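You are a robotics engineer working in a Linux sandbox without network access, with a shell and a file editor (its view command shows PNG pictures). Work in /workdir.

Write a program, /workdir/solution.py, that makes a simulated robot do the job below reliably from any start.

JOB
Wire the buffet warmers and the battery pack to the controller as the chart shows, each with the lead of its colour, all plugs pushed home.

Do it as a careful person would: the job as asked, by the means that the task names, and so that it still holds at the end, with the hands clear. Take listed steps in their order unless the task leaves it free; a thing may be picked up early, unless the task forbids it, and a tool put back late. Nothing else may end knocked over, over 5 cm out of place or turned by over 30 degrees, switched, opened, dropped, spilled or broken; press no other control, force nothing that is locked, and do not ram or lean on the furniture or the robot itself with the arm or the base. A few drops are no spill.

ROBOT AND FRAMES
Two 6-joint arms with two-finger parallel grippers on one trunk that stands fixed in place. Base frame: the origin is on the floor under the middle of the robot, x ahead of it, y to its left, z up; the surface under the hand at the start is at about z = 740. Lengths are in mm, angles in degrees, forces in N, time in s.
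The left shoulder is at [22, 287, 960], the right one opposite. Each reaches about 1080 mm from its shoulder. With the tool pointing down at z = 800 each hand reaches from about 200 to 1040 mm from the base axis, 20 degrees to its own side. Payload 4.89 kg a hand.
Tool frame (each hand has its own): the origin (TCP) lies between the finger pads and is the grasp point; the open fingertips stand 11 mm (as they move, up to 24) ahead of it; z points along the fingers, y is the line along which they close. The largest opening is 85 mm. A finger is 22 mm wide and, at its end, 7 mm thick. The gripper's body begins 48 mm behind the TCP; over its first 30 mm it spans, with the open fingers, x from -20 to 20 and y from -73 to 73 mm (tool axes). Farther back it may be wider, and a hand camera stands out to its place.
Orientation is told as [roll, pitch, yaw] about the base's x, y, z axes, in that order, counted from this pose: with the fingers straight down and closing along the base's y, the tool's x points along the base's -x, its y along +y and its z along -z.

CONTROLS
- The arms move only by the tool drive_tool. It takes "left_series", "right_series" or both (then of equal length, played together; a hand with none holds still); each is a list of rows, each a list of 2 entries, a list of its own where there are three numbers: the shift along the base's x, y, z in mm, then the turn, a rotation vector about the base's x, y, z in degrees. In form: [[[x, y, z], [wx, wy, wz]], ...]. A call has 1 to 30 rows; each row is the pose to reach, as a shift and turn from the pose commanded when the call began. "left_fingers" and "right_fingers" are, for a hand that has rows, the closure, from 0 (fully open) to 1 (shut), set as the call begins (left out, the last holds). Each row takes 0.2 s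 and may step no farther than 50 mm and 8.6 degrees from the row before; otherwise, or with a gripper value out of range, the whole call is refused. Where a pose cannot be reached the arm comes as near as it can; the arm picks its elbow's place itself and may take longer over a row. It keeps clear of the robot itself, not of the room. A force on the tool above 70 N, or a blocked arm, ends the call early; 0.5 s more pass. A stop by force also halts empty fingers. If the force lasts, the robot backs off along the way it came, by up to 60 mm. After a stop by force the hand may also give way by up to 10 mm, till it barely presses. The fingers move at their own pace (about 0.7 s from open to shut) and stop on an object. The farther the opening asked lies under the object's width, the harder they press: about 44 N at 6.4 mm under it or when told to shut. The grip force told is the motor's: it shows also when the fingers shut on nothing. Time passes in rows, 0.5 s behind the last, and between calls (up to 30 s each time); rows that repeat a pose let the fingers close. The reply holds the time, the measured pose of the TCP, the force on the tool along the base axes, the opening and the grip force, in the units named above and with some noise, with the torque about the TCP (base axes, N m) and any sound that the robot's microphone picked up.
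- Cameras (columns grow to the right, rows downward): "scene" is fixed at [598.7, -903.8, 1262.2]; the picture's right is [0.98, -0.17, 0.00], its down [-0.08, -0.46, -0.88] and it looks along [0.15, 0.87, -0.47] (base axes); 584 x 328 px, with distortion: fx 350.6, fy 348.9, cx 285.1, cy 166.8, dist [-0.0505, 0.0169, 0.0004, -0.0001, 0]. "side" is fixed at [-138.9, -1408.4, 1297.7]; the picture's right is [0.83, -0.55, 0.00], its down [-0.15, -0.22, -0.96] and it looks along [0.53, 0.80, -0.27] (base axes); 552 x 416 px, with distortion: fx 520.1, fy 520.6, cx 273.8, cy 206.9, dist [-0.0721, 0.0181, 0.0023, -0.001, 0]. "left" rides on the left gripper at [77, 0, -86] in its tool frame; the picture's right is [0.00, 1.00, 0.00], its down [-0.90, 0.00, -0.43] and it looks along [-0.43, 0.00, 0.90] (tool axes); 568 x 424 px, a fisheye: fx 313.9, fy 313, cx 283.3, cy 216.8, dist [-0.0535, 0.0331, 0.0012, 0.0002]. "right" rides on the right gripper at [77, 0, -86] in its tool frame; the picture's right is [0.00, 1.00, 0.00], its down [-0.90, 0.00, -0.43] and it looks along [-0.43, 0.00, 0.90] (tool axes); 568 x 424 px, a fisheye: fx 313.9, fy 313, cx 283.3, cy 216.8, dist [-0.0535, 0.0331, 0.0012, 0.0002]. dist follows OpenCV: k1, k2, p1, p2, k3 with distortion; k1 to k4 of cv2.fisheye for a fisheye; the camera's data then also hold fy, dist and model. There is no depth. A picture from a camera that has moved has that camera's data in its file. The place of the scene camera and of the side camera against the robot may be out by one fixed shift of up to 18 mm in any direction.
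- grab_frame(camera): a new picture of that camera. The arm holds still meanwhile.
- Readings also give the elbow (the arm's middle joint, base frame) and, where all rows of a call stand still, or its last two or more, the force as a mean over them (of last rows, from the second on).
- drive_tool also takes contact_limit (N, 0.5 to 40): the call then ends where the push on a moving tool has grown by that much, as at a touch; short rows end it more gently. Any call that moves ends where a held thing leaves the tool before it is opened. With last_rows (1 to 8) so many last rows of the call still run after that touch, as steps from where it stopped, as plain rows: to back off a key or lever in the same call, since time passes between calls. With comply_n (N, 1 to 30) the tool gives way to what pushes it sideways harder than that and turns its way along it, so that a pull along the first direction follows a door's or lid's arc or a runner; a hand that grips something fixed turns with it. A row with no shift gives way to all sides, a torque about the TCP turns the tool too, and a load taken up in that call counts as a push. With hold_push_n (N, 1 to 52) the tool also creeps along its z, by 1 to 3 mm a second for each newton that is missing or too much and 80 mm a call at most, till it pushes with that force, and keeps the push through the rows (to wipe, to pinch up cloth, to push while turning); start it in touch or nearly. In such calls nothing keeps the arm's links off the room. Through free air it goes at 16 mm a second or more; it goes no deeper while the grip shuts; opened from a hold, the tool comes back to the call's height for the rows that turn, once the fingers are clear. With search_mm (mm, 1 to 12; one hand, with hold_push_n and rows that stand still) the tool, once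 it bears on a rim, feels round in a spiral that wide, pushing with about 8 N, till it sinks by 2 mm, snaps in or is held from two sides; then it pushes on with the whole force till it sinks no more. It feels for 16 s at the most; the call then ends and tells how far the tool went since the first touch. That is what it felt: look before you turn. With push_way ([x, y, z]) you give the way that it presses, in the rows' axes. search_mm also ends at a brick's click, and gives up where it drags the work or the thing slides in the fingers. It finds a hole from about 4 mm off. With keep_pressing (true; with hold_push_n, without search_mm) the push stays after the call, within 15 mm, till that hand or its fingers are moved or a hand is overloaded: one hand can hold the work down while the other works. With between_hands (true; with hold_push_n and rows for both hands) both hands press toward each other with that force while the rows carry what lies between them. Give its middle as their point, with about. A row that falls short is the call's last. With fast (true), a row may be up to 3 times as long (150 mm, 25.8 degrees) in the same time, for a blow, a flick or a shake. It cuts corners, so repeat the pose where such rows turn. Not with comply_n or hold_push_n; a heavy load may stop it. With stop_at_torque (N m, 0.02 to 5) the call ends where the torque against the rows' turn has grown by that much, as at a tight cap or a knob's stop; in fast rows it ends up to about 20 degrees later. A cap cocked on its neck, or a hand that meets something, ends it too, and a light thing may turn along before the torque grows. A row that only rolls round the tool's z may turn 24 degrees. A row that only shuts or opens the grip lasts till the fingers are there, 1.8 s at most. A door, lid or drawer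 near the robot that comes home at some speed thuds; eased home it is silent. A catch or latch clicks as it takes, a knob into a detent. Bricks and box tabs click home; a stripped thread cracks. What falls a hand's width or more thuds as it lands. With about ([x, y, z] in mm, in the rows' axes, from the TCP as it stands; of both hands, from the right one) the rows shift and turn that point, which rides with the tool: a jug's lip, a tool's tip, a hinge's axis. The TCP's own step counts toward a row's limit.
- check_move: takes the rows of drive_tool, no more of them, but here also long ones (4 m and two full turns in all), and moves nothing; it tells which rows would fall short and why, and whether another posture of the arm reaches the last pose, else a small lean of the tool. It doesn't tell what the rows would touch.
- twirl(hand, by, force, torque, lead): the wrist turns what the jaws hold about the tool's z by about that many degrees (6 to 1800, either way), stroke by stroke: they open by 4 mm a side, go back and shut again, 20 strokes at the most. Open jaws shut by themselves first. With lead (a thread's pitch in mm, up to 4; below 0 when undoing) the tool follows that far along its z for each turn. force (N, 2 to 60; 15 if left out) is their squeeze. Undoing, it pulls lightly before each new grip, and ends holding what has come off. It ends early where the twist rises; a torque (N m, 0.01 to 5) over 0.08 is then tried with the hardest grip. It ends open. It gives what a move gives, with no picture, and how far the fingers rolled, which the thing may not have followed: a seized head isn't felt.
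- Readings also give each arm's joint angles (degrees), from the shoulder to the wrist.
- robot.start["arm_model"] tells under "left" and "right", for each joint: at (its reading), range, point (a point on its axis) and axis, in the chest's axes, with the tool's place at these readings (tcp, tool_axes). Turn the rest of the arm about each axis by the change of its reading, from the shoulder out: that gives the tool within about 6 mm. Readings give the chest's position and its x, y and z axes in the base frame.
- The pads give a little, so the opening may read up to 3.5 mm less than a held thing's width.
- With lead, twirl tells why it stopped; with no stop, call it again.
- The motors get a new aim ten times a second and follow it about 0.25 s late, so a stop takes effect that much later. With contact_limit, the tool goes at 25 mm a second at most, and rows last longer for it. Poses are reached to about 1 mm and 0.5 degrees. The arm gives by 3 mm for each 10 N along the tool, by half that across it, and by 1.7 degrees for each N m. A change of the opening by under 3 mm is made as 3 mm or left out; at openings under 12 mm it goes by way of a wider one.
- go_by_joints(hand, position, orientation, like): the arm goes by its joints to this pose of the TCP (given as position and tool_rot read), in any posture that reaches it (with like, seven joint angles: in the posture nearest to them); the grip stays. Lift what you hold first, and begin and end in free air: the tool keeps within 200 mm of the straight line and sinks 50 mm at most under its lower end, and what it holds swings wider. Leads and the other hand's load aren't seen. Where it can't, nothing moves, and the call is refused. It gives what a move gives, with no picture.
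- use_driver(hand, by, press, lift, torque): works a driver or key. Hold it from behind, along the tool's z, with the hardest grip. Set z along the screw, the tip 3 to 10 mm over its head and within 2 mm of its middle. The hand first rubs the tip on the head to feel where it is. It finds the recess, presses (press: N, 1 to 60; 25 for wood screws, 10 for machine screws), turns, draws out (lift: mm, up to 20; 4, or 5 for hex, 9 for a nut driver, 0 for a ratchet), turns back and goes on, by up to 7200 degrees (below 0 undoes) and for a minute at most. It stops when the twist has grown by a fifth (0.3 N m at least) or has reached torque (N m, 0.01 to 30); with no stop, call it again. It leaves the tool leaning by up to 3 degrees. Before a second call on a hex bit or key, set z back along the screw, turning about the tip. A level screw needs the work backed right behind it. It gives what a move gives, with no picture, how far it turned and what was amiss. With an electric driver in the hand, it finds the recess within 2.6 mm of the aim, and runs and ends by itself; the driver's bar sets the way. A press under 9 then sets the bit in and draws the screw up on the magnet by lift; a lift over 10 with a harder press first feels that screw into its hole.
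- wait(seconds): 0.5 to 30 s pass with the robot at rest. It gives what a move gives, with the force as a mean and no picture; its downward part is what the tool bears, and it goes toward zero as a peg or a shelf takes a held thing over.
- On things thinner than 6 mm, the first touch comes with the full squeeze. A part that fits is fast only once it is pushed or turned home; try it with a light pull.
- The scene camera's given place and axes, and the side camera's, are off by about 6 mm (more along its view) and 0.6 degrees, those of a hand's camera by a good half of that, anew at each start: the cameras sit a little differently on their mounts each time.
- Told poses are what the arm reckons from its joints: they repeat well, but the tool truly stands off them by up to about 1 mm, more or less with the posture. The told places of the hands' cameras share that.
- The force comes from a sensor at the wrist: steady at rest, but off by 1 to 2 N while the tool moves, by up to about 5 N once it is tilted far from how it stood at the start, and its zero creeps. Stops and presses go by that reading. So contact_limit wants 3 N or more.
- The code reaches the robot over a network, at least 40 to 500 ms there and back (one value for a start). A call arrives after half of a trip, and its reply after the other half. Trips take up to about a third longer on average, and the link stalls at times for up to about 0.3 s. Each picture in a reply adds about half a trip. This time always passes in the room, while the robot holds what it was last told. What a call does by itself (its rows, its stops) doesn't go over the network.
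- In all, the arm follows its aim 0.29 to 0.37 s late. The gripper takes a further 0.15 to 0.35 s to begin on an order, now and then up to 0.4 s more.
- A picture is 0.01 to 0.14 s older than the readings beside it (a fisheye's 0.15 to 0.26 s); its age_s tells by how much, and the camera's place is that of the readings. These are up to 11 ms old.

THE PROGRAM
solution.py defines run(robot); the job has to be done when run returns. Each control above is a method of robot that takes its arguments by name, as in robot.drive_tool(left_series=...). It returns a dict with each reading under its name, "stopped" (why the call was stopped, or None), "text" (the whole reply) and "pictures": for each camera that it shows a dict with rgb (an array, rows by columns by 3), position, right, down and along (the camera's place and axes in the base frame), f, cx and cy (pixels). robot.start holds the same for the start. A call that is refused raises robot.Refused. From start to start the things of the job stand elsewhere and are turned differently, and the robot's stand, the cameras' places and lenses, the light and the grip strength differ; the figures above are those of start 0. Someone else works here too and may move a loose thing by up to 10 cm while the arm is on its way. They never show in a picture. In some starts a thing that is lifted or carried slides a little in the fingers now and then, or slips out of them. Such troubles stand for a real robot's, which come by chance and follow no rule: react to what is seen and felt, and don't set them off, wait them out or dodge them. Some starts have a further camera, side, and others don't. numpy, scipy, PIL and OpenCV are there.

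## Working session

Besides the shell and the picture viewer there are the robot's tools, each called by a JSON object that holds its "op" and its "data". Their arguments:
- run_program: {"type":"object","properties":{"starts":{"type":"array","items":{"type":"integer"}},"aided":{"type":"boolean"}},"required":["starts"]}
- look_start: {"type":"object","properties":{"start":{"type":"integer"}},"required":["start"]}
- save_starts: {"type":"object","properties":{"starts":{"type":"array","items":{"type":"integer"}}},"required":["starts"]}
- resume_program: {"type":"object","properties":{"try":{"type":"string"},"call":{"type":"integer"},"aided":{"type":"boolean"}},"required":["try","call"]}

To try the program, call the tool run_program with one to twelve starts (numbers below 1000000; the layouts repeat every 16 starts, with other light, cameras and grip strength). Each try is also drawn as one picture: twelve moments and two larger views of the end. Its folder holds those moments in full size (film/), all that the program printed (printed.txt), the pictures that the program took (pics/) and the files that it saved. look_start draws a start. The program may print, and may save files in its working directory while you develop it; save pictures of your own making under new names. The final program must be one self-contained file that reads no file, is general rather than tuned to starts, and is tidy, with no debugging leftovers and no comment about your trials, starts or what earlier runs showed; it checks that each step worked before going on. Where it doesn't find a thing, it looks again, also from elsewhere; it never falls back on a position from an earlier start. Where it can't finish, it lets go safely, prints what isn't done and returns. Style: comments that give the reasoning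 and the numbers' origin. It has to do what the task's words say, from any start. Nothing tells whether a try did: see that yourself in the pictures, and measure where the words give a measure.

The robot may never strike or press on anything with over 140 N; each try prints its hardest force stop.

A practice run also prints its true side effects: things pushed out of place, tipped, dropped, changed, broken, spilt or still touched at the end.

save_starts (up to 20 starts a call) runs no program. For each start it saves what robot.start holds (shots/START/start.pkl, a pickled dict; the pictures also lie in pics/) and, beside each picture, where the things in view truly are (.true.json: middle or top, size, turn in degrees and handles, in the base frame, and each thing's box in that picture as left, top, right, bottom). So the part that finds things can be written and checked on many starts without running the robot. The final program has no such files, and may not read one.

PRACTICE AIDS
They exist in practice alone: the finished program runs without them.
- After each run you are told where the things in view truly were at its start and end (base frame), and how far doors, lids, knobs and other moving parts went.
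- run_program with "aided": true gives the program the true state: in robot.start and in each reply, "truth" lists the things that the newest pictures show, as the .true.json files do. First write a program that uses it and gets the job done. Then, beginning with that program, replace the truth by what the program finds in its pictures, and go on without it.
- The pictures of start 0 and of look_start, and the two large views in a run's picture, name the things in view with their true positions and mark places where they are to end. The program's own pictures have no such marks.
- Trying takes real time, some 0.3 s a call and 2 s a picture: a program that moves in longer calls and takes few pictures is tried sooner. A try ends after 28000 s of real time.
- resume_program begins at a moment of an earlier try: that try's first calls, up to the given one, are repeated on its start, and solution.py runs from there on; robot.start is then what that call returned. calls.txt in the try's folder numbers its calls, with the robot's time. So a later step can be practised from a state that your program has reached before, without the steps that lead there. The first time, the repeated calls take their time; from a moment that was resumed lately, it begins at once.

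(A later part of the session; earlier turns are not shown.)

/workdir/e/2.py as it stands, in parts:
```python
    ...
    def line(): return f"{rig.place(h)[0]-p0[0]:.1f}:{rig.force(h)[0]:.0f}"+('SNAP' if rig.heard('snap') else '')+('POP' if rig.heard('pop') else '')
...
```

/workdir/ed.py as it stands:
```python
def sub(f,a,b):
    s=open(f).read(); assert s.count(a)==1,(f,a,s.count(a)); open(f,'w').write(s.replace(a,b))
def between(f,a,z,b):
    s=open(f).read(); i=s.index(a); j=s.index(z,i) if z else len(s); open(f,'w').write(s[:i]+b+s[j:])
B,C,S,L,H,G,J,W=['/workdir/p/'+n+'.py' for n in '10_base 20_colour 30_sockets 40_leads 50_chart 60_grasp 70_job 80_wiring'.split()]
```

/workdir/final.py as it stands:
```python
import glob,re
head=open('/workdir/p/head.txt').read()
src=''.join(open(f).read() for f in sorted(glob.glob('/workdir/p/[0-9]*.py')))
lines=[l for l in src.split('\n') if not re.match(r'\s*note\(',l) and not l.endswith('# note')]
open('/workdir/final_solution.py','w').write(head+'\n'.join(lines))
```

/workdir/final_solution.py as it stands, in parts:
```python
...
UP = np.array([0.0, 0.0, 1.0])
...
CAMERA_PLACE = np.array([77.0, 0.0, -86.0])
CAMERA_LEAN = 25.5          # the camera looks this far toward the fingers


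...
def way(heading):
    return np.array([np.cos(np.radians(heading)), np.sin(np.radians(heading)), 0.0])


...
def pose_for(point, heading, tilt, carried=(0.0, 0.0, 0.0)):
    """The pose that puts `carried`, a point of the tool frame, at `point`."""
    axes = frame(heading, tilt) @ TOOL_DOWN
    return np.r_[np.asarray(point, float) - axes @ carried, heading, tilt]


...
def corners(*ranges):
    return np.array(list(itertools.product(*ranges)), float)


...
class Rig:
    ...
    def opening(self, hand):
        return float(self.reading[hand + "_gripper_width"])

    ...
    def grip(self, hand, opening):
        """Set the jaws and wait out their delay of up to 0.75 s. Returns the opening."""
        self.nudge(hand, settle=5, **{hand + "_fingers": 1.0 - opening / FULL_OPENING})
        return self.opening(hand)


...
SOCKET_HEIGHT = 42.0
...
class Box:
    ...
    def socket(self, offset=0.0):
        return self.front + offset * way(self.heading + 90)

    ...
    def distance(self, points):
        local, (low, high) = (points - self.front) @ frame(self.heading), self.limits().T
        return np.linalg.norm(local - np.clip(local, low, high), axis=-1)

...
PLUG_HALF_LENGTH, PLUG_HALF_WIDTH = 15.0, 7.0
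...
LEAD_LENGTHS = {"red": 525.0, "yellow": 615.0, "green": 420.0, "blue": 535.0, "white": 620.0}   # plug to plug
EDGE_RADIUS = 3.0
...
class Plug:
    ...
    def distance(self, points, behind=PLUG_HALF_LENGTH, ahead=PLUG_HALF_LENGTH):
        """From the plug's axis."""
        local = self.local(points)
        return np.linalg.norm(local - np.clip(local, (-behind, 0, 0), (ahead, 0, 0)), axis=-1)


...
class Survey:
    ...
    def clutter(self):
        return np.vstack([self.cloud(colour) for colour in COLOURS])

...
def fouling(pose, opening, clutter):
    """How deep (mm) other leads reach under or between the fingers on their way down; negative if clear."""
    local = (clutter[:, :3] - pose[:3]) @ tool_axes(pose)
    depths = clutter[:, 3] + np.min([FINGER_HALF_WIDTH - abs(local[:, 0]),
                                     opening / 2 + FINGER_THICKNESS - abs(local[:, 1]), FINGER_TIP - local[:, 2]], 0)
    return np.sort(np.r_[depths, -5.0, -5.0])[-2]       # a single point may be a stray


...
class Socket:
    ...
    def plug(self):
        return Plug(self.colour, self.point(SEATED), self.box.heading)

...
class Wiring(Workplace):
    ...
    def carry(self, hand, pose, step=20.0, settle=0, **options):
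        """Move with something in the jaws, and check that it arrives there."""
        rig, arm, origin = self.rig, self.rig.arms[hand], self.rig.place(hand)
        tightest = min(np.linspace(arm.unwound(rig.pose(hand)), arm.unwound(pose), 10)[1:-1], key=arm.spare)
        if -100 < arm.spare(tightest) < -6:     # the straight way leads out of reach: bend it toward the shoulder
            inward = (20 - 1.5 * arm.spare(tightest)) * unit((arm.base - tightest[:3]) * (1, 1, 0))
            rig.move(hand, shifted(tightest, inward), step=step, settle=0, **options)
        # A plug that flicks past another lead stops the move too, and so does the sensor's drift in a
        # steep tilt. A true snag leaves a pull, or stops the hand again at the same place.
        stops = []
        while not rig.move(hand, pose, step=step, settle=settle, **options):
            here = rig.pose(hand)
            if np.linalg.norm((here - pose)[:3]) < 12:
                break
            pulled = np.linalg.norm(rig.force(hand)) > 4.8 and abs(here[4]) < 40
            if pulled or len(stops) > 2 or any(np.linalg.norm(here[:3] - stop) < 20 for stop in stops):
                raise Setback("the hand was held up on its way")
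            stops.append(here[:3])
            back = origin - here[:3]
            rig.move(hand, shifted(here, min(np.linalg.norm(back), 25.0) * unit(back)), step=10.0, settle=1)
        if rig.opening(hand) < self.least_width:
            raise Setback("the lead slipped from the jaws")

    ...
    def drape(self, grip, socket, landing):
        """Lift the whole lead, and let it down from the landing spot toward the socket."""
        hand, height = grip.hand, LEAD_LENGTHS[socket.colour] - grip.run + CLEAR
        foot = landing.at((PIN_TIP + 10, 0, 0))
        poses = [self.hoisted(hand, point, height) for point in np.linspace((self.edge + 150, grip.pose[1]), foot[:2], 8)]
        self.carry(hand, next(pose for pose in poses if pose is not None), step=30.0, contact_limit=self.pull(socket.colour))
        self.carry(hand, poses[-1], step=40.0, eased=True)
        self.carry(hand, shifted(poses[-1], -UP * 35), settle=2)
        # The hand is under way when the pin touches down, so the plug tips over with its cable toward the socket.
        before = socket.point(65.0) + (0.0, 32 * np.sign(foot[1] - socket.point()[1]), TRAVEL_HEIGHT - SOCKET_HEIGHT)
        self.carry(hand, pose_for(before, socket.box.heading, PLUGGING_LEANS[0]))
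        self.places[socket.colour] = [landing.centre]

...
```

```bash
cd /workdir; python - <<'E'
from ed import *
sub(W,'''            if np.linalg.norm((here - pose)[:3]) < 12:
                break''','''            if np.linalg.norm((here - pose)[:3]) < 12 or rig.opening(hand) < self.least_width:
                break''')
E
python final.py; cp final_solution.py v/before_wrap.py; cat > lint.py <<'E'
import ast,re,sys
s=open('final_solution.py').read(); t=ast.parse(s)
from collections import Counter
use=Counter([n.id for n in ast.walk(t) if isinstance(n,ast.Name) and isinstance(n.ctx,ast.Load)]+[n.attr for n in ast.walk(t) if isinstance(n,ast.Attribute) and isinstance(n.ctx,ast.Load)])
for n in ast.walk(t):
    if isinstance(n,(ast.FunctionDef,ast.ClassDef)) and not use[n.name] and n.name[:2]!='__': print('unused def',n.name)
    if isinstance(n,ast.alias) and not use[n.asname or n.name]: print('unused import',n.name)
    if isinstance(n,ast.Attribute) and isinstance(n.ctx,ast.Store) and not use[n.attr]: print('unused attr',n.attr)
    if isinstance(n,ast.Name) and isinstance(n.ctx,ast.Store) and not use[n.id] and n.id!='_': print('unused',n.id)
    if isinstance(n,ast.FunctionDef):
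        ld={m.id for m in ast.walk(n) if isinstance(m,ast.Name) and isinstance(m.ctx,ast.Load)}
        for x in {m.id for m in ast.walk(n) if isinstance(m,ast.Name) and isinstance(m.ctx,ast.Store)}|{a.arg for a in n.args.args}:
            if x not in ld and x not in('_','self'): print('unused local',n.name,x)
import builtins
df={n.id for n in ast.walk(t) if isinstance(n,ast.Name) and isinstance(n.ctx,ast.Store)}|{n.name for n in ast.walk(t) if isinstance(n,(ast.FunctionDef,ast.ClassDef,ast.ExceptHandler))}|{n.arg for n in ast.walk(t) if isinstance(n,ast.arg)}|{n.asname or n.name for n in ast.walk(t) if isinstance(n,ast.alias)}|set(dir(builtins))
print('undefined',{n.id for n in ast.walk(t) if isinstance(n,ast.Name)}-df, 'long',sum(len(l)>120 for l in s.split('\n')))
if len(sys.argv)>1: print('same code:',ast.dump(t)==ast.dump(ast.parse(open(sys.argv[1]).read())))
E
python lint.py; awk 'length>120' final_solution.py | sed 's/^ *//' | cat -n | sed 's/^ *//'
```

```text
unused CAMERA_LEAN
undefined set() long 52
1	axes = np.array([frame(*pose[3:], (1 - share) * rolls[hand]) for pose, share in zip(poses, shares)]) @ TOOL_DOWN
2	point = face_grid(point, heading, np.average(across, weights=weight), np.average(upward, weights=weight))[0, 0]
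3	across, upward = np.arange(6 - width / 2, width / 2 - 6), np.arange(-SOCKET_HEIGHT - 3, height - SOCKET_HEIGHT - 4, 0.5)
4	PLUG_CORE = corners((-1, 1), (-1, 1), (-1, 1)) * (np.array([PLUG_HALF_LENGTH, PLUG_HALF_WIDTH, PLUG_HALF_WIDTH]) - EDGE_RADIUS)
5	self.maps["others", colour] = (patches > 0) & (np.bincount(patches.ravel()) > 0.25 * self.plug_pixels ** 2)[patches]
6	bridged = cv2.morphologyEx(np.uint8(own), cv2.MORPH_CLOSE, cv2.getStructuringElement(cv2.MORPH_ELLIPSE, (15, 15)))
7	inside, outside = (cv2.distanceTransform(np.uint8(m), cv2.DIST_L2, cv2.DIST_MASK_PRECISE) for m in (own, ~own))
8	body = [core + EDGE_RADIUS * unit(outward * share + np.roll(outward, 1, 0) * (1 - share)) for share in (0, 0.5, 1)]
9	sleeve = np.vstack([SLEEVE[1:, :1] * (1, 0, 0) + side * SLEEVE[1:, 1:] * unit(np.cross(eye, (1, 0, 0))) for side in (1, -1)])
10	best = np.arange(len(ridge)), np.argmax(radii - 0.6 * np.tanh(abs(heights) / 30), 1)   # in doubt, on the table
11	return float(np.subtract(*[np.mean(points[:, 2] - np.maximum(points[:, 3] - 1, CABLE_RADIUS)) for points in near]))
12	for x, y, r in ((30, 0, -2), (19, 7, -1), (11, 11, -1), (0, 11, -1), (-11, 11, -1), (-21, 8, -1))])
13	cost = np.nan_to_num(np.clip(faults, 0, 3), nan=1.0).sum(-1) + abs(turns[:, 1]) / 20 + np.clip(sunk - 1, 0, None)
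14	return np.r_[tempered(misses, gate), 3 * min(gap + 1, 0), tempered(gap, 1.0) / 2, pitch / 6, roll / 20, widening]
15	model = 1 - np.float32(np.outer((upward > BAR_HEIGHTS[0]) & (upward < BAR_HEIGHTS[1]), abs(across) < BAR_HALF_WIDTH))
16	trials.append((board_grid(centre, heading + turn, *(cell * np.array(corner) - slack))[0, 0], heading + turn, best))
17	ranked = sorted((scores[range(len(scores)), order].sum(), order) for order in itertools.permutations(range(len(scores))))
18	return cv2.copyMakeBorder(print_on(patch if box.kind == "warmer" else 255 - patch), 8, 8, 40, 40, cv2.BORDER_CONSTANT)
19	grid = board_grid(middle, heading, across + np.arange(-42.0, 42.0, 0.5), LABEL_HEIGHT + np.arange(-18.0, 18.0, 0.5))
20	likeness[row, column] = max(likeness[row, column], cv2.matchTemplate(label, word, cv2.TM_CCOEFF_NORMED).max())
21	"""How far to draw the plug ahead before lifting it, and by how much cables that arch over it are then still too near."""
22	awkward = abs(plug.pitch) / 15 + abs(plug.roll) / 45 + draw / 40 + caught / 8      # unless flat, it shifts in the jaws
23	yield Grip(3 + runs[k] / 40, None, pose, 40.0, -30.0, Plug(colour, middle - runs[k] * UP, 180.0, -90.0), runs[k])
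24	cost = 3 + runs[k] / 40 + abs(tilt) / 8 + abs(piece.pitch) / 20 + 1.5 * max(fouling(pose, 18.0, clutter) + 1.0, 0.0)
25	yield Grip(cost, None, pose, 18.0, tilt, Plug(colour, middle + runs[k] * way(piece.heading), piece.heading), runs[k])
26	return Survey((earlier.sights if earlier else []) + [Sight(view, self.boxes, self.table) for view in views], self.table)
27	eye = np.r_[point[:2], min(point[2], self.table) + height] - farther * way(heading) + aside * way(heading + 90)
28	gaps = {socket: np.linalg.norm(plug.centre - socket.point(SEATED)) for socket in self.sockets_of(plug.colour, True)}
29	trials.append((misses.sum() + shift / 30 + abs(turn) / 30, ring, socket, box.heading + turn, (misses < 3).sum()))
30	np.arange(self.boxes[-1].front[1] + 10, self.boxes[0].front[1] + 50, 15), (self.table + PLUG_HALF_WIDTH,))
31	gaps = plug.distance(np.c_[clutter[:, :2], np.full(len(clutter), plug.centre[2])], reach, reach) - 2 * clutter[:, 3]
32	self.rig.arms[hand].spare(pose) > 40 and self.serves(hand, socket, PLUGGING_LEANS[-1]) for hand in HANDS for socket in sockets)
33	"""The lead's spare length with the hand there, if its other plug is in. It leaves each plug straight for 65 mm."""
34	poses = (pose_for(top + HANG * np.cos(np.radians(tilt - 15)) * way(heading), heading, tilt) for tilt in (30.0, 45.0, 60.0, 75.0))
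35	if self.hoisted(hand, plug.at((PIN_TIP + 10, 0, 0)), length + CLEAR) is not None and self.takeable(plug, [other])),
36	pose = pose + np.r_[(plug.centre - grip.plug.centre)[:2], 0.0, wrapped(plug.heading - grip.plug.heading), 0.0]
37	"""The force at which carrying stops. A lead that has caught before may be looped round another, and must draw it along."""
38	pose = next((p for p in aheads if self.room(p, 14.0) > 15 and self.reaches(hand, p) and self.slack(grip, p) > 0), pose)
39	poses = [self.hoisted(hand, point, height) for point in np.linspace((self.edge + 150, grip.pose[1]), foot[:2], 8)]
40	self.carry(hand, next(pose for pose in poses if pose is not None), step=30.0, contact_limit=self.pull(socket.colour))
41	"""Lay the held plug where it can be taken properly, its cable running to `anchor` so that it won't spring round."""
42	options.append((self.crowding(spot, 0.0) + distance / 150 + abs(wrapped(heading + turned - here[3])) / 180
43	rig.move(hand, np.r_[grip.pose[:2], min(rig.place(hand)[2], self.table + TRAVEL_HEIGHT), grip.pose[3:]], step=20.0, settle=0)
44	side, box, level, views = np.sign((other.point() - socket.point())[1]), socket.box, self.table + SOCKET_HEIGHT, []
45	for before, aside, height in ((55, 32, 85), (55, -32, 85), (160, -50, 130), (160, 50, 130), (55, 32, 85), (55, -32, 85)):
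46	self.carry(hand, pose_for(socket.point(before) + side * aside * way(heading + 90) + height * UP, heading, lean, carried), settle=3)
47	rings = [views[-1].on_level(pixel, level) for likeness, pixel, _ in rings_in(views[-1], level, box.front, 130.0, heading)
48	socket.put(socket.point(PIN_TIP - SEATED) + depth if socket.filled else socket.point(-max(depth @ inward, 0.0)), heading)
49	hand, lean = max(itertools.product(hands, PLUGGING_LEANS), key=lambda choice: self.serves(choice[0], socket, choice[1]))
50	self.work_home(hand, socket, (socket.point(SEATED - PIN_TIP) - rig.place(hand)) @ rig.axes(hand), rig.latched)
51	"""A socket that seems to show its hole may have lost its plug. One that has only popped must be found by pressing."""
52	order = min(itertools.permutations(todo), key=lambda order: sum(harm[pair] for pair in itertools.combinations(order, 2)))
```

```bash
cd /workdir; python - <<'E'
from ed import *
sub(B,'CAMERA_LEAN = 25.5          # the camera looks this far toward the fingers\n','')
sub(G,'"""How far to draw the plug ahead before lifting it, and by how much cables that arch over it are then still too near."""','"""How far to draw the plug ahead before lifting it, and by how much cables over it are then still too near."""')
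sub(W,'''"""The lead's spare length with the hand there, if its other plug is in. It leaves each plug straight for 65 mm."""''','''"""The lead's spare length with the hand there, if its other plug is in. It leaves a plug straight for 65 mm."""''')
sub(W,'"""The force at which carrying stops. A lead that has caught before may be looped round another, and must draw it along."""','"""The force at which carrying stops. A lead that keeps catching may have to draw another along."""')
sub(W,'''"""Lay the held plug where it can be taken properly, its cable running to `anchor` so that it won't spring round."""''','''"""Lay the held plug where it can be taken properly, its cable toward `anchor` so that it won't spring round."""''')
sub(W,'"""A socket that seems to show its hole may have lost its plug. One that has only popped must be found by pressing."""','"""A socket that shows its hole may have lost its plug. A plug that has only popped is found by pressing."""')
sub(L,'''                    best = np.arange(len(ridge)), np.argmax(radii - 0.6 * np.tanh(abs(heights) / 30), 1)   # in doubt, on the table''','''                    # Where several heights fit alike, the one nearest to the table's top is taken.
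                    best = np.arange(len(ridge)), np.argmax(radii - 0.6 * np.tanh(abs(heights) / 30), 1)''')
sub(G,'''    awkward = abs(plug.pitch) / 15 + abs(plug.roll) / 45 + draw / 40 + caught / 8      # unless flat, it shifts in the jaws''','''    # A plug that doesn't lie flat shifts in the jaws.
    awkward = abs(plug.pitch) / 15 + abs(plug.roll) / 45 + draw / 40 + caught / 8''')
sub(S,'''    across, upward = np.arange(6 - width / 2, width / 2 - 6), np.arange(-SOCKET_HEIGHT - 3, height - SOCKET_HEIGHT - 4, 0.5)''','''    across = np.arange(6 - width / 2, width / 2 - 6)
    upward = np.arange(-SOCKET_HEIGHT - 3, height - SOCKET_HEIGHT - 4, 0.5)''')
sub(L,'PLUG_CORE = corners((-1, 1), (-1, 1), (-1, 1)) * (np.array([PLUG_HALF_LENGTH, PLUG_HALF_WIDTH, PLUG_HALF_WIDTH]) - EDGE_RADIUS)','''PLUG_CORE = (corners((-1, 1), (-1, 1), (-1, 1))      # the body's corners, inside its rounded edges
             * (np.array([PLUG_HALF_LENGTH, PLUG_HALF_WIDTH, PLUG_HALF_WIDTH]) - EDGE_RADIUS))''')
sub(L,'''            self.maps["others", colour] = (patches > 0) & (np.bincount(patches.ravel()) > 0.25 * self.plug_pixels ** 2)[patches]''','''            large = np.bincount(patches.ravel()) > 0.25 * self.plug_pixels ** 2
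            self.maps["others", colour] = (patches > 0) & large[patches]''')
sub(L,'''nan=1.0).sum(-1) + abs(turns[:, 1]) / 20 + np.clip(sunk - 1, 0, None)''','''nan=1.0).sum(-1)
        cost += abs(turns[:, 1]) / 20 + np.clip(sunk - 1, 0, None)''')
sub(G,'''abs(piece.pitch) / 20 + 1.5 * max(fouling(pose, 18.0, clutter) + 1.0, 0.0)''','''abs(piece.pitch) / 20
            cost += 1.5 * max(fouling(pose, 18.0, clutter) + 1.0, 0.0)''')
sub(J,'''+ height] - farther * way(heading) + aside * way(heading + 90)''','''+ height]
                eye += aside * way(heading + 90) - farther * way(heading)''')
sub(W,'''        gaps = plug.distance(np.c_[clutter[:, :2], np.full(len(clutter), plug.centre[2])], reach, reach) - 2 * clutter[:, 3]''','''        flat = np.c_[clutter[:, :2], np.full(len(clutter), plug.centre[2])]
        gaps = plug.distance(flat, reach, reach) - 2 * clutter[:, 3]''')
sub(W,'''        side, box, level, views = np.sign((other.point() - socket.point())[1]), socket.box, self.table + SOCKET_HEIGHT, []
        for before, aside, height in ((55, 32, 85), (55, -32, 85), (160, -50, 130), (160, 50, 130), (55, 32, 85), (55, -32, 85)):
            heading = box.heading
            self.carry(hand, pose_for(socket.point(before) + side * aside * way(heading + 90) + height * UP, heading, lean, carried), settle=3)
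''','''        side = np.sign((other.point() - socket.point())[1])
        box, level, views = socket.box, self.table + SOCKET_HEIGHT, []
        close, wide = [(55, 32, 85), (55, -32, 85)], [(160, -50, 130), (160, 50, 130)]
        for before, aside, height in close + wide + close:
            heading = box.heading
            point = socket.point(before) + side * aside * way(heading + 90) + height * UP
            self.carry(hand, pose_for(point, heading, lean, carried), settle=3)
''')
sub(W,'''        hand, height = grip.hand, LEAD_LENGTHS''','''        hand, height = grip.hand, LEAD_LENGTHS''')
E
python final.py; cp final_solution.py v/before_wrap.py
cat > wrap.py <<'E'
import glob,io,tokenize,re
for f in sorted(glob.glob('/workdir/p/[0-9]*.py')):
    while True:
        s=open(f).read(); lines=s.split('\n')
        long=[i+1 for i,l in enumerate(lines) if len(l)>120 and not re.match(r'\s*note\(',l) and not l.endswith('# note')]
        if not long: break
        n=long[0]; line=lines[n-1]; stack=[]; cands=[]; prev=None
        for t in tokenize.generate_tokens(io.StringIO(s).readline):
            if prev is not None and prev.string in '([{' and prev.string and stack and stack[-1] is None and t.type!=tokenize.NL: stack[-1]=t.start[1]
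            if t.start[0]==n and stack and prev.end[0]==n:
                rank={'for':0,'if':1,'and':2,'or':2,'else':2,'+':4}.get(t.string, 3 if prev.string==',' else None)
                if rank==3 and re.search(r'for [\w, ()]*$',line[:t.start[1]]) and ' in ' not in line[line[:t.start[1]].rfind('for '):t.start[1]]: rank=None
                a,b=line[:t.start[1]].rstrip(),' '*stack[-1]+line[t.start[1]:] if stack[-1] is not None else ''
                if rank is not None and b and max(len(a),len(b))<=120: cands.append((len(stack),rank,abs(len(a)-len(b)-12),a,b))
            if t.type==tokenize.OP and t.string in '([{': stack.append(None)
            elif t.type==tokenize.OP and t.string in ')]}': stack.pop()
            if t.type not in (tokenize.NL,tokenize.COMMENT): prev=t
        if not cands: print('CANNOT',line); break
        *_,a,b=min(cands); lines[n-1:n]=[a,b]; open(f,'w').write('\n'.join(lines)); print(a[-40:],'⏎',b.strip()[:40])
E
python wrap.py; python final.py; python lint.py v/before_wrap.py; grep -n -i -E '#.*(start|trial|run |runs|earlier|debug|seen in)' final_solution.py; grep -n -E 'open\(|pickle|note\(|truth' final_solution.py
```

```text
me(*pose[3:], (1 - share) * rolls[hand]) ⏎ for pose, share in zip(poses, shares)]) 
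ing, np.average(across, weights=weight), ⏎ np.average(upward, weights=weight))[0, 0
hologyEx(np.uint8(own), cv2.MORPH_CLOSE, ⏎ cv2.getStructuringElement(cv2.MORPH_ELLI
(m), cv2.DIST_L2, cv2.DIST_MASK_PRECISE) ⏎ for m in (own, ~own))
 + np.roll(outward, 1, 0) * (1 - share)) ⏎ for share in (0, 0.5, 1)]
1:, 1:] * unit(np.cross(eye, (1, 0, 0))) ⏎ for side in (1, -1)])
maximum(points[:, 3] - 1, CABLE_RADIUS)) ⏎ for points in near]))
 (19, 7, -1), (11, 11, -1), (0, 11, -1), ⏎ (-11, 11, -1), (-21, 8, -1))])
ered(misses, gate), 3 * min(gap + 1, 0), ⏎ tempered(gap, 1.0) / 2, pitch / 6, roll 
HEIGHTS[0]) & (upward < BAR_HEIGHTS[1]), ⏎ abs(across) < BAR_HALF_WIDTH))
cell * np.array(corner) - slack))[0, 0], ⏎ heading + turn, best))
range(len(scores)), order].sum(), order) ⏎ for order in itertools.permutations(rang
 box.kind == "warmer" else 255 - patch), ⏎ 8, 8, 40, 40, cv2.BORDER_CONSTANT)
g, across + np.arange(-42.0, 42.0, 0.5), ⏎ LABEL_HEIGHT + np.arange(-18.0, 18.0, 0.
ow, column] = max(likeness[row, column], ⏎ cv2.matchTemplate(label, word, cv2.TM_CC
+ runs[k] / 40, None, pose, 40.0, -30.0, ⏎ Plug(colour, middle - runs[k] * UP, 180.
yield Grip(cost, None, pose, 18.0, tilt, ⏎ Plug(colour, middle + runs[k] * way(piec
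f.boxes, self.table) for view in views], ⏎ self.table)
norm(plug.centre - socket.point(SEATED)) ⏎ for socket in self.sockets_of(plug.colou
ift / 30 + abs(turn) / 30, ring, socket, ⏎ box.heading + turn, (misses < 3).sum()))
 + 10, self.boxes[0].front[1] + 50, 15), ⏎ (self.table + PLUG_HALF_WIDTH,))
serves(hand, socket, PLUGGING_LEANS[-1]) ⏎ for hand in HANDS for socket in sockets)
lt - 15)) * way(heading), heading, tilt) ⏎ for tilt in (30.0, 45.0, 60.0, 75.0))
 10, 0, 0)), length + CLEAR) is not None ⏎ and self.takeable(plug, [other])),
lug.centre - grip.plug.centre)[:2], 0.0, ⏎ wrapped(plug.heading - grip.plug.heading
          pose = next((p for p in aheads ⏎ if self.room(p, 14.0) > 15 and self.reac
ses = [self.hoisted(hand, point, height) ⏎ for point in np.linspace((self.edge + 15
 for pose in poses if pose is not None), ⏎ step=30.0, contact_limit=self.pull(socke
elf.crowding(spot, 0.0) + distance / 150 ⏎ + abs(wrapped(heading + turned - here[3]
.table + TRAVEL_HEIGHT), grip.pose[3:]], ⏎ step=20.0, settle=0)
ings = [views[-1].on_level(pixel, level) ⏎ for likeness, pixel, _ in rings_in(views
t(socket.point(PIN_TIP - SEATED) + depth ⏎ if socket.filled else socket.point(-max(
tertools.product(hands, PLUGGING_LEANS), ⏎ key=lambda choice: self.serves(choice[0]
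IP) - rig.place(hand)) @ rig.axes(hand), ⏎ rig.latched)
rder = min(itertools.permutations(todo), ⏎ key=lambda order: sum(harm[pair] for pai
undefined set() long 0
same code: True
789:# drawn on a dark bar, a line in a lead's colour runs down to one of five labels.
```

```bash
cd /workdir && cp solution.py dev_solution_029.py && cp final_solution.py solution.py && python -c "import solution; print('ok')" && wc -l solution.py && python lint.py; ls runs | tail -15
```

```text
ok
1732 solution.py
undefined set() long 0
026_start114
026_start123
026_start127
027_start114
028_start114
029_start125
029_start128
029_start130
029_start131
029_start134
029_start137
029_start138
029_start139
029_start140
029_start142
```

```bash
cd /workdir && sed -n 1,420p solution.py
```

```text
"""Wire the four buffet warmers and the battery pack to the controller, as the chart shows.

1. The hand cameras are calibrated against the room, the six boxes are found by their empty
   sockets, and the chart is read: which colour joins which port to which named box.
2. The leads are surveyed by colour from several sides, and taken in the order in which they
   hinder each other least.
3. A lead is lifted clear by one plug and let down so that its other plug lands in the open.
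   The socket is measured past the held plug, which is then pushed in till it is heard to
   snap. The other plug follows.
4. At the end all sockets are looked at again, and a plug that is in doubt is pressed home.

Lengths are in mm, angles in degrees and forces in N, all in the robot's base frame.
"""

import contextlib
import copy
import itertools
from collections import Counter, namedtuple

import cv2
import numpy as np
from scipy import ndimage
from scipy.optimize import least_squares
from scipy.sparse.csgraph import connected_components, dijkstra, minimum_spanning_tree
from scipy.spatial import cKDTree
from scipy.spatial.transform import Rotation

HANDS = ("left", "right")
SIDE = {"left": 1.0, "right": -1.0}
UP = np.array([0.0, 0.0, 1.0])
TOOL_DOWN = np.diag([-1.0, 1.0, -1.0])

# The gripper and its camera, from the robot's description (mm, degrees).
FULL_OPENING = 85.0
FINGER_TIP = 23.0           # ahead of the TCP at openings of 14 to 30 mm
FINGER_HALF_WIDTH = 11.0
FINGER_THICKNESS = 7.0
CAMERA_PLACE = np.array([77.0, 0.0, -86.0])


# ---------------------------------------------------------------- geometry
# The jaws always close level, so a pose is (x, y, z, heading, tilt): the fingers
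# point down and lean by the tilt toward the heading, and the camera trails behind.

def unit(v):
    return v / (np.linalg.norm(v, axis=-1, keepdims=True) + 1e-12)


def way(heading):
    return np.array([np.cos(np.radians(heading)), np.sin(np.radians(heading)), 0.0])


def heading_of(v):
    return float(np.degrees(np.arctan2(v[1], v[0])))


def wrapped(angle):
    return (angle + 180.0) % 360.0 - 180.0


def frame(heading, pitch=0.0, roll=0.0):
    """Axes (ahead, left, up) as columns; a positive pitch raises the nose."""
    return Rotation.from_euler("ZYX", [heading, -pitch, roll], degrees=True).as_matrix()


def tool_axes(pose):
    return frame(pose[3], pose[4]) @ TOOL_DOWN


def pose_for(point, heading, tilt, carried=(0.0, 0.0, 0.0)):
    """The pose that puts `carried`, a point of the tool frame, at `point`."""
    axes = frame(heading, tilt) @ TOOL_DOWN
    return np.r_[np.asarray(point, float) - axes @ carried, heading, tilt]


def shifted(pose, shift):
    return np.r_[pose[:3] + shift, pose[3:]]


def corners(*ranges):
    return np.array(list(itertools.product(*ranges)), float)


class Arm:
    """Closed-form reach of one arm, with its lengths taken from the arm model."""

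    def __init__(self, start, hand):
        model = start["arm_model"][hand]
        chest = np.array(start["chest axes"])
        points = np.array(model["point"]) @ chest + start["chest position"]
        axes = np.array(model["axis"]) @ chest
        tcp = np.array(model["tcp"]) @ chest + start["chest position"]
        normal = axes[1] * np.sign(np.cross(tcp - points[0], axes[1])[2])
        self.base = points[0]
        self.offset = (points[5] - self.base) @ normal
        self.length = sum(np.linalg.norm(np.cross(points[k + 1] - points[k], normal)) for k in (2, 3))
        self.wrist_link = abs((points[6] - points[5]) @ axes[5])
        self.hand_length = abs((tcp - points[5]) @ axes[6])

    def _wrist(self, pose):
        return pose[:3] - self.hand_length * tool_axes(pose)[:, 2] - self.base

    def plane(self, pose):
        """Heading of the upright plane in which the upper arm and the forearm lie."""
        wrist = self._wrist(pose)
        return heading_of(wrist) - np.degrees(np.arcsin(np.clip(self.offset / np.hypot(*wrist[:2]), -1, 1)))

    def unwound(self, pose):
        """The same pose, its heading counted so that the last joint stays in range."""
        plane = self.plane(pose)
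        return np.r_[pose[:3], plane + wrapped(pose[3] - plane), pose[4]]

    def spare(self, pose):
        """Reach left over in mm; negative where the pose should not be asked for."""
        plane = self.plane(pose)
        normal, axes = way(plane + 90), tool_axes(pose)
        link = unit(np.cross(axes[:, 2], normal))
        if -axes[:, 0] @ link < np.cos(np.radians(168)):    # the last joint ends at 175
            return -100.0
        span = np.linalg.norm(self._wrist(pose) - self.offset * normal - self.wrist_link * link)
        return self.length - 12.0 - span    # 12 mm short of straight bends the elbow by 20


# ---------------------------------------------------------------- pictures

class View:
    """One picture of a hand's fisheye camera, with the hand's pose at that moment."""

    def __init__(self, picture, tcp, axes, opening):
        self.rgb = np.ascontiguousarray(picture["rgb"], np.uint8)
        self.tcp, self.tool, self.opening = tcp, axes, opening
        self.focal = np.array([picture["f"], picture["fy"]])
        self.middle = np.array([picture["cx"], picture["cy"]])
        self.lens = np.r_[picture["dist"][3::-1], 1.0]
        u, _, vt = np.linalg.svd(np.array([picture["right"], picture["down"], picture["along"]]).T)
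        self.place, self.axes = np.array(picture["position"], float), u @ vt

    def corrected(self, mount):
        """With the mount's error applied: a shift and a turn in the camera's own axes."""
        view = copy.copy(self)
        view.place = self.place + self.axes @ mount[:3]
        view.axes = self.axes @ Rotation.from_rotvec(mount[3:], degrees=True).as_matrix()
        return view

    def project(self, points):
        q = (points - self.place) @ self.axes
        off = np.hypot(q[..., 0], q[..., 1]) + 1e-9
        angle = np.arctan2(off, q[..., 2])
        radius = angle * np.polyval(self.lens, angle * angle)
        return q[..., :2] * (radius / off)[..., None] * self.focal + self.middle

    def rays(self, pixels):
        flat = (pixels - self.middle) / self.focal
        radius = np.linalg.norm(flat, axis=-1, keepdims=True) + 1e-12
        angle = radius
        for _ in range(8):
            angle = radius / np.polyval(self.lens, angle * angle)
        return np.concatenate([flat * np.sin(angle) / radius, np.cos(angle)], -1) @ self.axes.T

    def on_level(self, pixels, z):
        rays = self.rays(pixels)
        return self.place + rays * (z - self.place[2]) / np.minimum(rays[..., 2:], -1e-3)

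    def scale(self, points):
        """Pixels per mm at these points."""
        return self.focal[0] / np.linalg.norm(points - self.place, axis=-1)

    def sample(self, image, points, outside=0.0):
        return read_pixels(image, self.project(points), outside)

    def outline(self, blocks):
        """Mask of convex blocks, each given by its corners."""
        mask = np.zeros(self.rgb.shape[:2], np.uint8)
        share = np.linspace(0, 1, 7)[:, None, None, None]
        for block in blocks:
            # The lens bends straight edges, so points between the corners are drawn too.
            points = (block[:, None] * share + block[None] * (1 - share)).reshape(-1, 3)
            points = points[unit(points - self.place) @ self.axes[:, 2] > 0.1]
            if len(points) > 2:
                cv2.fillConvexPoly(mask, cv2.convexHull(np.round(self.project(points)).astype(np.int32)), 1)
        return mask > 0

    def hand_mask(self):
        """Where the own pads, links and palm fill the picture (traced from its pictures)."""
        gap = self.opening / 2
        tip = 22.0 - 13.0 * (self.opening / FULL_OPENING) ** 2.5
        blocks = [corners((-21, 21), (-45, 45), (-90, -63))]
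        for side in (1, -1):
            pad = corners((-12, 12), (gap, gap + 8), (tip - 40, tip))
            back = np.vstack([corners((-8, 8), (gap + 7, gap + 15), (tip - 8,)),
                              corners((-13, 13), (gap, gap + 25), (tip - 42,))])
            links = np.vstack([corners((-19, 19), (gap, gap + 32), (tip - 41,)), corners((-19, 19), (6, 80), (-82,))])
            blocks += [block * (1, side, 1) for block in (pad, back, links)]
        return self.outline([block @ self.tool.T + self.tcp for block in blocks])


def read_pixels(image, pixels, outside=0.0):
    return ndimage.map_coordinates(image, [pixels[..., 1], pixels[..., 0]], output=np.float32, order=1, cval=outside)


def find_mount(views):
    """The camera's error on its mount, from pictures of the room in differing poses.

    Two rays to the same speck must meet. The mount is the shift and turn for which
    they miss least. Returns it with the standard error of its shift (mm).
    """
    sift, specks = cv2.SIFT_create(contrastThreshold=0.02), []
    for view in views:
        free = cv2.erode(np.uint8(~view.hand_mask()), np.ones((15, 15), np.uint8))
        spots, looks = sift.detectAndCompute(cv2.cvtColor(view.rgb, cv2.COLOR_RGB2GRAY), free)
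        specks.append((view.rays(np.array([s.pt for s in spots]).reshape(-1, 2)) @ view.axes, looks))
    pairs = [(i, j, specks[i][0][best.queryIdx], specks[j][0][best.trainIdx])
             for i, j in itertools.combinations(range(len(views)), 2)
             if min(len(specks[i][0]), len(specks[j][0])) > 1
             and np.linalg.norm(views[i].place - views[j].place) > 30
             for best, second in cv2.BFMatcher().knnMatch(specks[i][1], specks[j][1], k=2)
             if best.distance < 0.75 * second.distance]
    if len(pairs) < 100:
        return np.zeros(6), np.inf
    first, second, rays_a, rays_b = (np.array(column) for column in zip(*pairs))
    told_axes, told_places = np.array([v.axes for v in views]), np.array([v.place for v in views])

    def misses(mount):
        axes = told_axes @ Rotation.from_rotvec(mount[3:], degrees=True).as_matrix()
        places = told_places + told_axes @ mount[:3]
        a, b = np.einsum("nij,nj->ni", axes[first], rays_a), np.einsum("nij,nj->ni", axes[second], rays_b)
        base = places[second] - places[first]
        across_a, across_b = np.cross(base, a), np.cross(base, b)
        return views[0].focal[0] * (across_a * b).sum(1) / np.sqrt((across_a ** 2 + across_b ** 2).sum(1))

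    mount = np.zeros(6)
    for gate in (20.0, 8.0, 3.0, 1.5):      # pixels; false matches drop out step by step
        kept = abs(misses(mount)) < gate
        if kept.sum() < 50:
            return np.zeros(6), np.inf
        fit = least_squares(lambda m: misses(m)[kept], mount, loss="cauchy", f_scale=gate / 4)
        mount = fit.x
    return mount, np.sqrt(np.trace(np.linalg.pinv(fit.jac.T @ fit.jac)[:3, :3])) * np.std(fit.fun)


# ---------------------------------------------------------------- the robot

class Rig:
    """The robot's controls in terms of absolute poses."""

    def __init__(self, robot):
        self.robot, self.reading = robot, robot.start
        self.arms = {hand: Arm(robot.start, hand) for hand in HANDS}
        self.mounts = {hand: np.zeros(6) for hand in HANDS}
        self.latched = 0            # plugs heard to snap home, less those heard to pop out

    def place(self, hand):
        return np.array(self.reading[hand + "_position"], float)

    def axes(self, hand):
        return Rotation.from_euler("xyz", self.reading[hand + "_tool_rot"], degrees=True).as_matrix() @ TOOL_DOWN

    def pose(self, hand):
        _, pitch, yaw = self.reading[hand + "_tool_rot"]
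        return np.r_[self.place(hand), yaw, -pitch]

    def force(self, hand):
        """The mean is the steadier reading, but a stop takes the load off and leaves it out of date."""
        mean = None if self.reading.get("stopped") else self.reading.get(hand + "_mean force")
        return np.array(mean or self.reading[hand + "_contact_force"], float)

    def opening(self, hand):
        return float(self.reading[hand + "_gripper_width"])

    def view(self, hand, picture):
        return View(picture, self.place(hand), self.axes(hand), self.opening(hand)).corrected(self.mounts[hand])

    def look(self, hand):
        return self.view(hand, self.robot.grab_frame(camera=hand)["pictures"][hand])

    def drive(self, **arguments):
        """Returns whether the call ran to its end."""
        self.reading = self.robot.drive_tool(**arguments)
        heard = str(self.reading.get("heard"))
        self.latched += heard.count("snap") - heard.count("pop")
        return not self.reading["stopped"]

    def move_both(self, goals, step=40.0, opening=None, settle=3, eased=False, **options):
        """Straight moves of one or both hands; `step` is mm per row.

        The arm lags by up to 0.37 s and a picture by 0.26 s more, so `settle` rows of
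        standing still follow where the next thing is a picture or a precise reading.
        An eased move starts and ends slowly, so that what hangs from the hand doesn't swing.
        """
        paths = {h: (self.arms[h].unwound(self.pose(h)), self.arms[h].unwound(np.asarray(goal, float)))
                 for h, goal in goals.items()}
        rolls = {h: self.reading[h + "_tool_rot"][0] for h in goals}     # a stopped move may leave one
        count = max(max(np.linalg.norm((b - a)[:3]) / step, (np.linalg.norm((b - a)[3:]) + abs(rolls[h])) / 7.0, 1.0)
                    for h, (a, b) in paths.items())
        shares = np.r_[np.linspace(0, 1, int(np.ceil(1.5 * count + 5 if eased else count)) + 1)[1:], np.ones(settle)]
        if eased:
            shares = shares ** 2 * (3 - 2 * shares)
        if len(shares) > 30:
            halfway = {h: (a + b) / 2 for h, (a, b) in paths.items()}
            return (self.move_both(halfway, step, opening, 0, eased, **options)
                    and all(np.linalg.norm(self.place(h) - halfway[h][:3]) < 20 for h in goals)
                    and self.move_both(goals, step, None, settle, eased, **options))
        for hand, (a, b) in paths.items():
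            poses = a + shares[:, None] * (b - a)
            axes = np.array([frame(*pose[3:], (1 - share) * rolls[hand])
                             for pose, share in zip(poses, shares)]) @ TOOL_DOWN
            turns = Rotation.from_matrix(axes @ self.axes(hand).T).as_rotvec(degrees=True)
            options[hand + "_series"] = np.stack([poses[:, :3] - a[:3], turns], 1).tolist()
            if opening is not None:
                options[hand + "_fingers"] = 1.0 - opening / FULL_OPENING
        return self.drive(**options)

    def move(self, hand, goal, **options):
        return self.move_both({hand: goal}, **options)

    def nudge(self, hand, shift=(0.0, 0.0, 0.0), rows=1, settle=2, **options):
        """Shift the aim, not the measured pose: under load the arm gives and the two differ."""
        shares = np.r_[np.arange(1, rows + 1) / rows, np.ones(settle)]
        options[hand + "_series"] = [[(share * np.asarray(shift)).tolist(), [0.0, 0.0, 0.0]] for share in shares]
        return self.drive(**options)

    def grip(self, hand, opening):
        """Set the jaws and wait out their delay of up to 0.75 s. Returns the opening."""
        self.nudge(hand, settle=5, **{hand + "_fingers": 1.0 - opening / FULL_OPENING})
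        return self.opening(hand)


# ---------------------------------------------------------------- colours

COLOURS = ("red", "yellow", "green", "blue", "white")
NOTHING = -1                # the label of a pixel that shows no lead


def swell(mask, pixels):
    return cv2.dilate(np.uint8(mask), np.ones((2 * pixels + 1,) * 2, np.uint8)) > 0


def holding(weak, strong):
    """The patches of `weak` that hold a few pixels of `strong`."""
    patches, count = ndimage.label(weak, np.ones((3, 3)))
    return (np.bincount(patches[weak & strong], minlength=count + 1) >= 4)[patches]


def colour_labels(rgb, plug_pixels):
    """For each pixel the index of the lead colour that it shows.

    In the table's browns, as in any grey, green is 0.37 of red plus 0.63 of blue, but
    for the camera's cast. As a share of the brightness, red leads lie 0.25 under that,
    yellow ones 0.25 and green ones 0.5 over it; half of this falls on their edges.
    White is told from a gleam on the wood by being no wider than a plug.
    """
    smooth = cv2.GaussianBlur(rgb.astype(np.float32), (0, 0), 0.6)
    r, g, b = cv2.split(smooth)
    bright = smooth.max(2) + 6.0
    vivid = 1.0 - smooth.min(2) / (bright - 5.0)
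    excess = (g - 0.37 * r - 0.63 * b) / bright
    excess -= np.median(excess[r >= np.median(r)])
    around = cv2.morphologyEx(b, cv2.MORPH_OPEN, np.ones((int(1.6 * plug_pixels) | 1,) * 2, np.uint8))
    blue = holding((b - r) / bright > 0.10, (b - r) / bright > 0.30) & (b > g)
    green = holding((g > r) & (g > b) & (excess > 0.17), (excess > 0.28) & (g > 1.2 * r))
    red = holding((excess < -0.13) & (r > 1.3 * b) & (bright > 35), (excess < -0.19) & (bright > 55))
    # A blurred edge between green and brown looks yellow, between blue and brown grey.
    yellow = (excess > 0.10) & (r > 0.93 * g) & (bright > 40) & ~swell(green, 2)
    yellow = holding(yellow, (excess > 0.15) & (vivid > 0.6))
    white = (vivid < 0.40) & (b > 1.45 * around + 14) & ~swell(blue, 1)
    white = holding(white & ~(yellow | red | green), (vivid < 0.33) & (b > 1.7 * around + 20))
    return np.select([red, yellow, green, blue, white], range(5), NOTHING).astype(np.int8)


# ---------------------------------------------------------------- sockets and boxes
# Sizes of the appliances in mm, measured in rectified pictures of them.

SOCKET_HEIGHT = 42.0
RING_RADIUS, HOLE_RADIUS = 9.0, 3.0
PORT_PITCH = 45.0
BOX_DEPTH = 120.0
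BOX_FRONT = {"controller": (240.0, 88.0), "warmer": (115.0, 82.0), "battery": (72.0, 102.0)}


class Box:
    """An appliance: `front` is its middle socket, `heading` the way that plugs go in."""

    def __init__(self, kind, front, heading):
        self.kind, self.front, self.heading = kind, np.array(front, float), heading
        self.slid = 0.0         # mm since its heading was measured

    def socket(self, offset=0.0):
        return self.front + offset * way(self.heading + 90)

    def limits(self, margin=0.0):
        width, height = BOX_FRONT[self.kind]
        return np.array([(-margin, BOX_DEPTH + margin), (-width / 2 - margin, width / 2 + margin),
                         (-SOCKET_HEIGHT, height - SOCKET_HEIGHT + margin)])

    def block(self, margin=0.0):
        return corners(*self.limits(margin)) @ frame(self.heading).T + self.front

    def distance(self, points):
        local, (low, high) = (points - self.front) @ frame(self.heading), self.limits().T
        return np.linalg.norm(local - np.clip(local, low, high), axis=-1)

    def hides(self, eye, points):
        start, span = (eye - self.front) @ frame(self.heading), (points - eye) @ frame(self.heading)
        crossings = (self.limits(1.0) - start[:, None]) / (span[..., None] + 1e-9)
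        return np.maximum(crossings.min(-1).max(-1), 0) < np.minimum(crossings.max(-1).min(-1), 1)


def face_grid(centre, heading, across, upward):
    """Points of a box's front round `centre`: columns to the right, rows as given."""
    a, u = np.meshgrid(across, upward)
    return np.asarray(centre)[..., None, None, :] + a[..., None] * way(heading - 90) + u[..., None] * UP


def grey(view):
    return cv2.cvtColor(view.rgb, cv2.COLOR_RGB2GRAY).astype(np.float32)


def rings_in(view, level, near=None, within=np.inf, heading=0.0):
    """Empty sockets in one picture, best first, as (likeness, pixel, on a light box).
```

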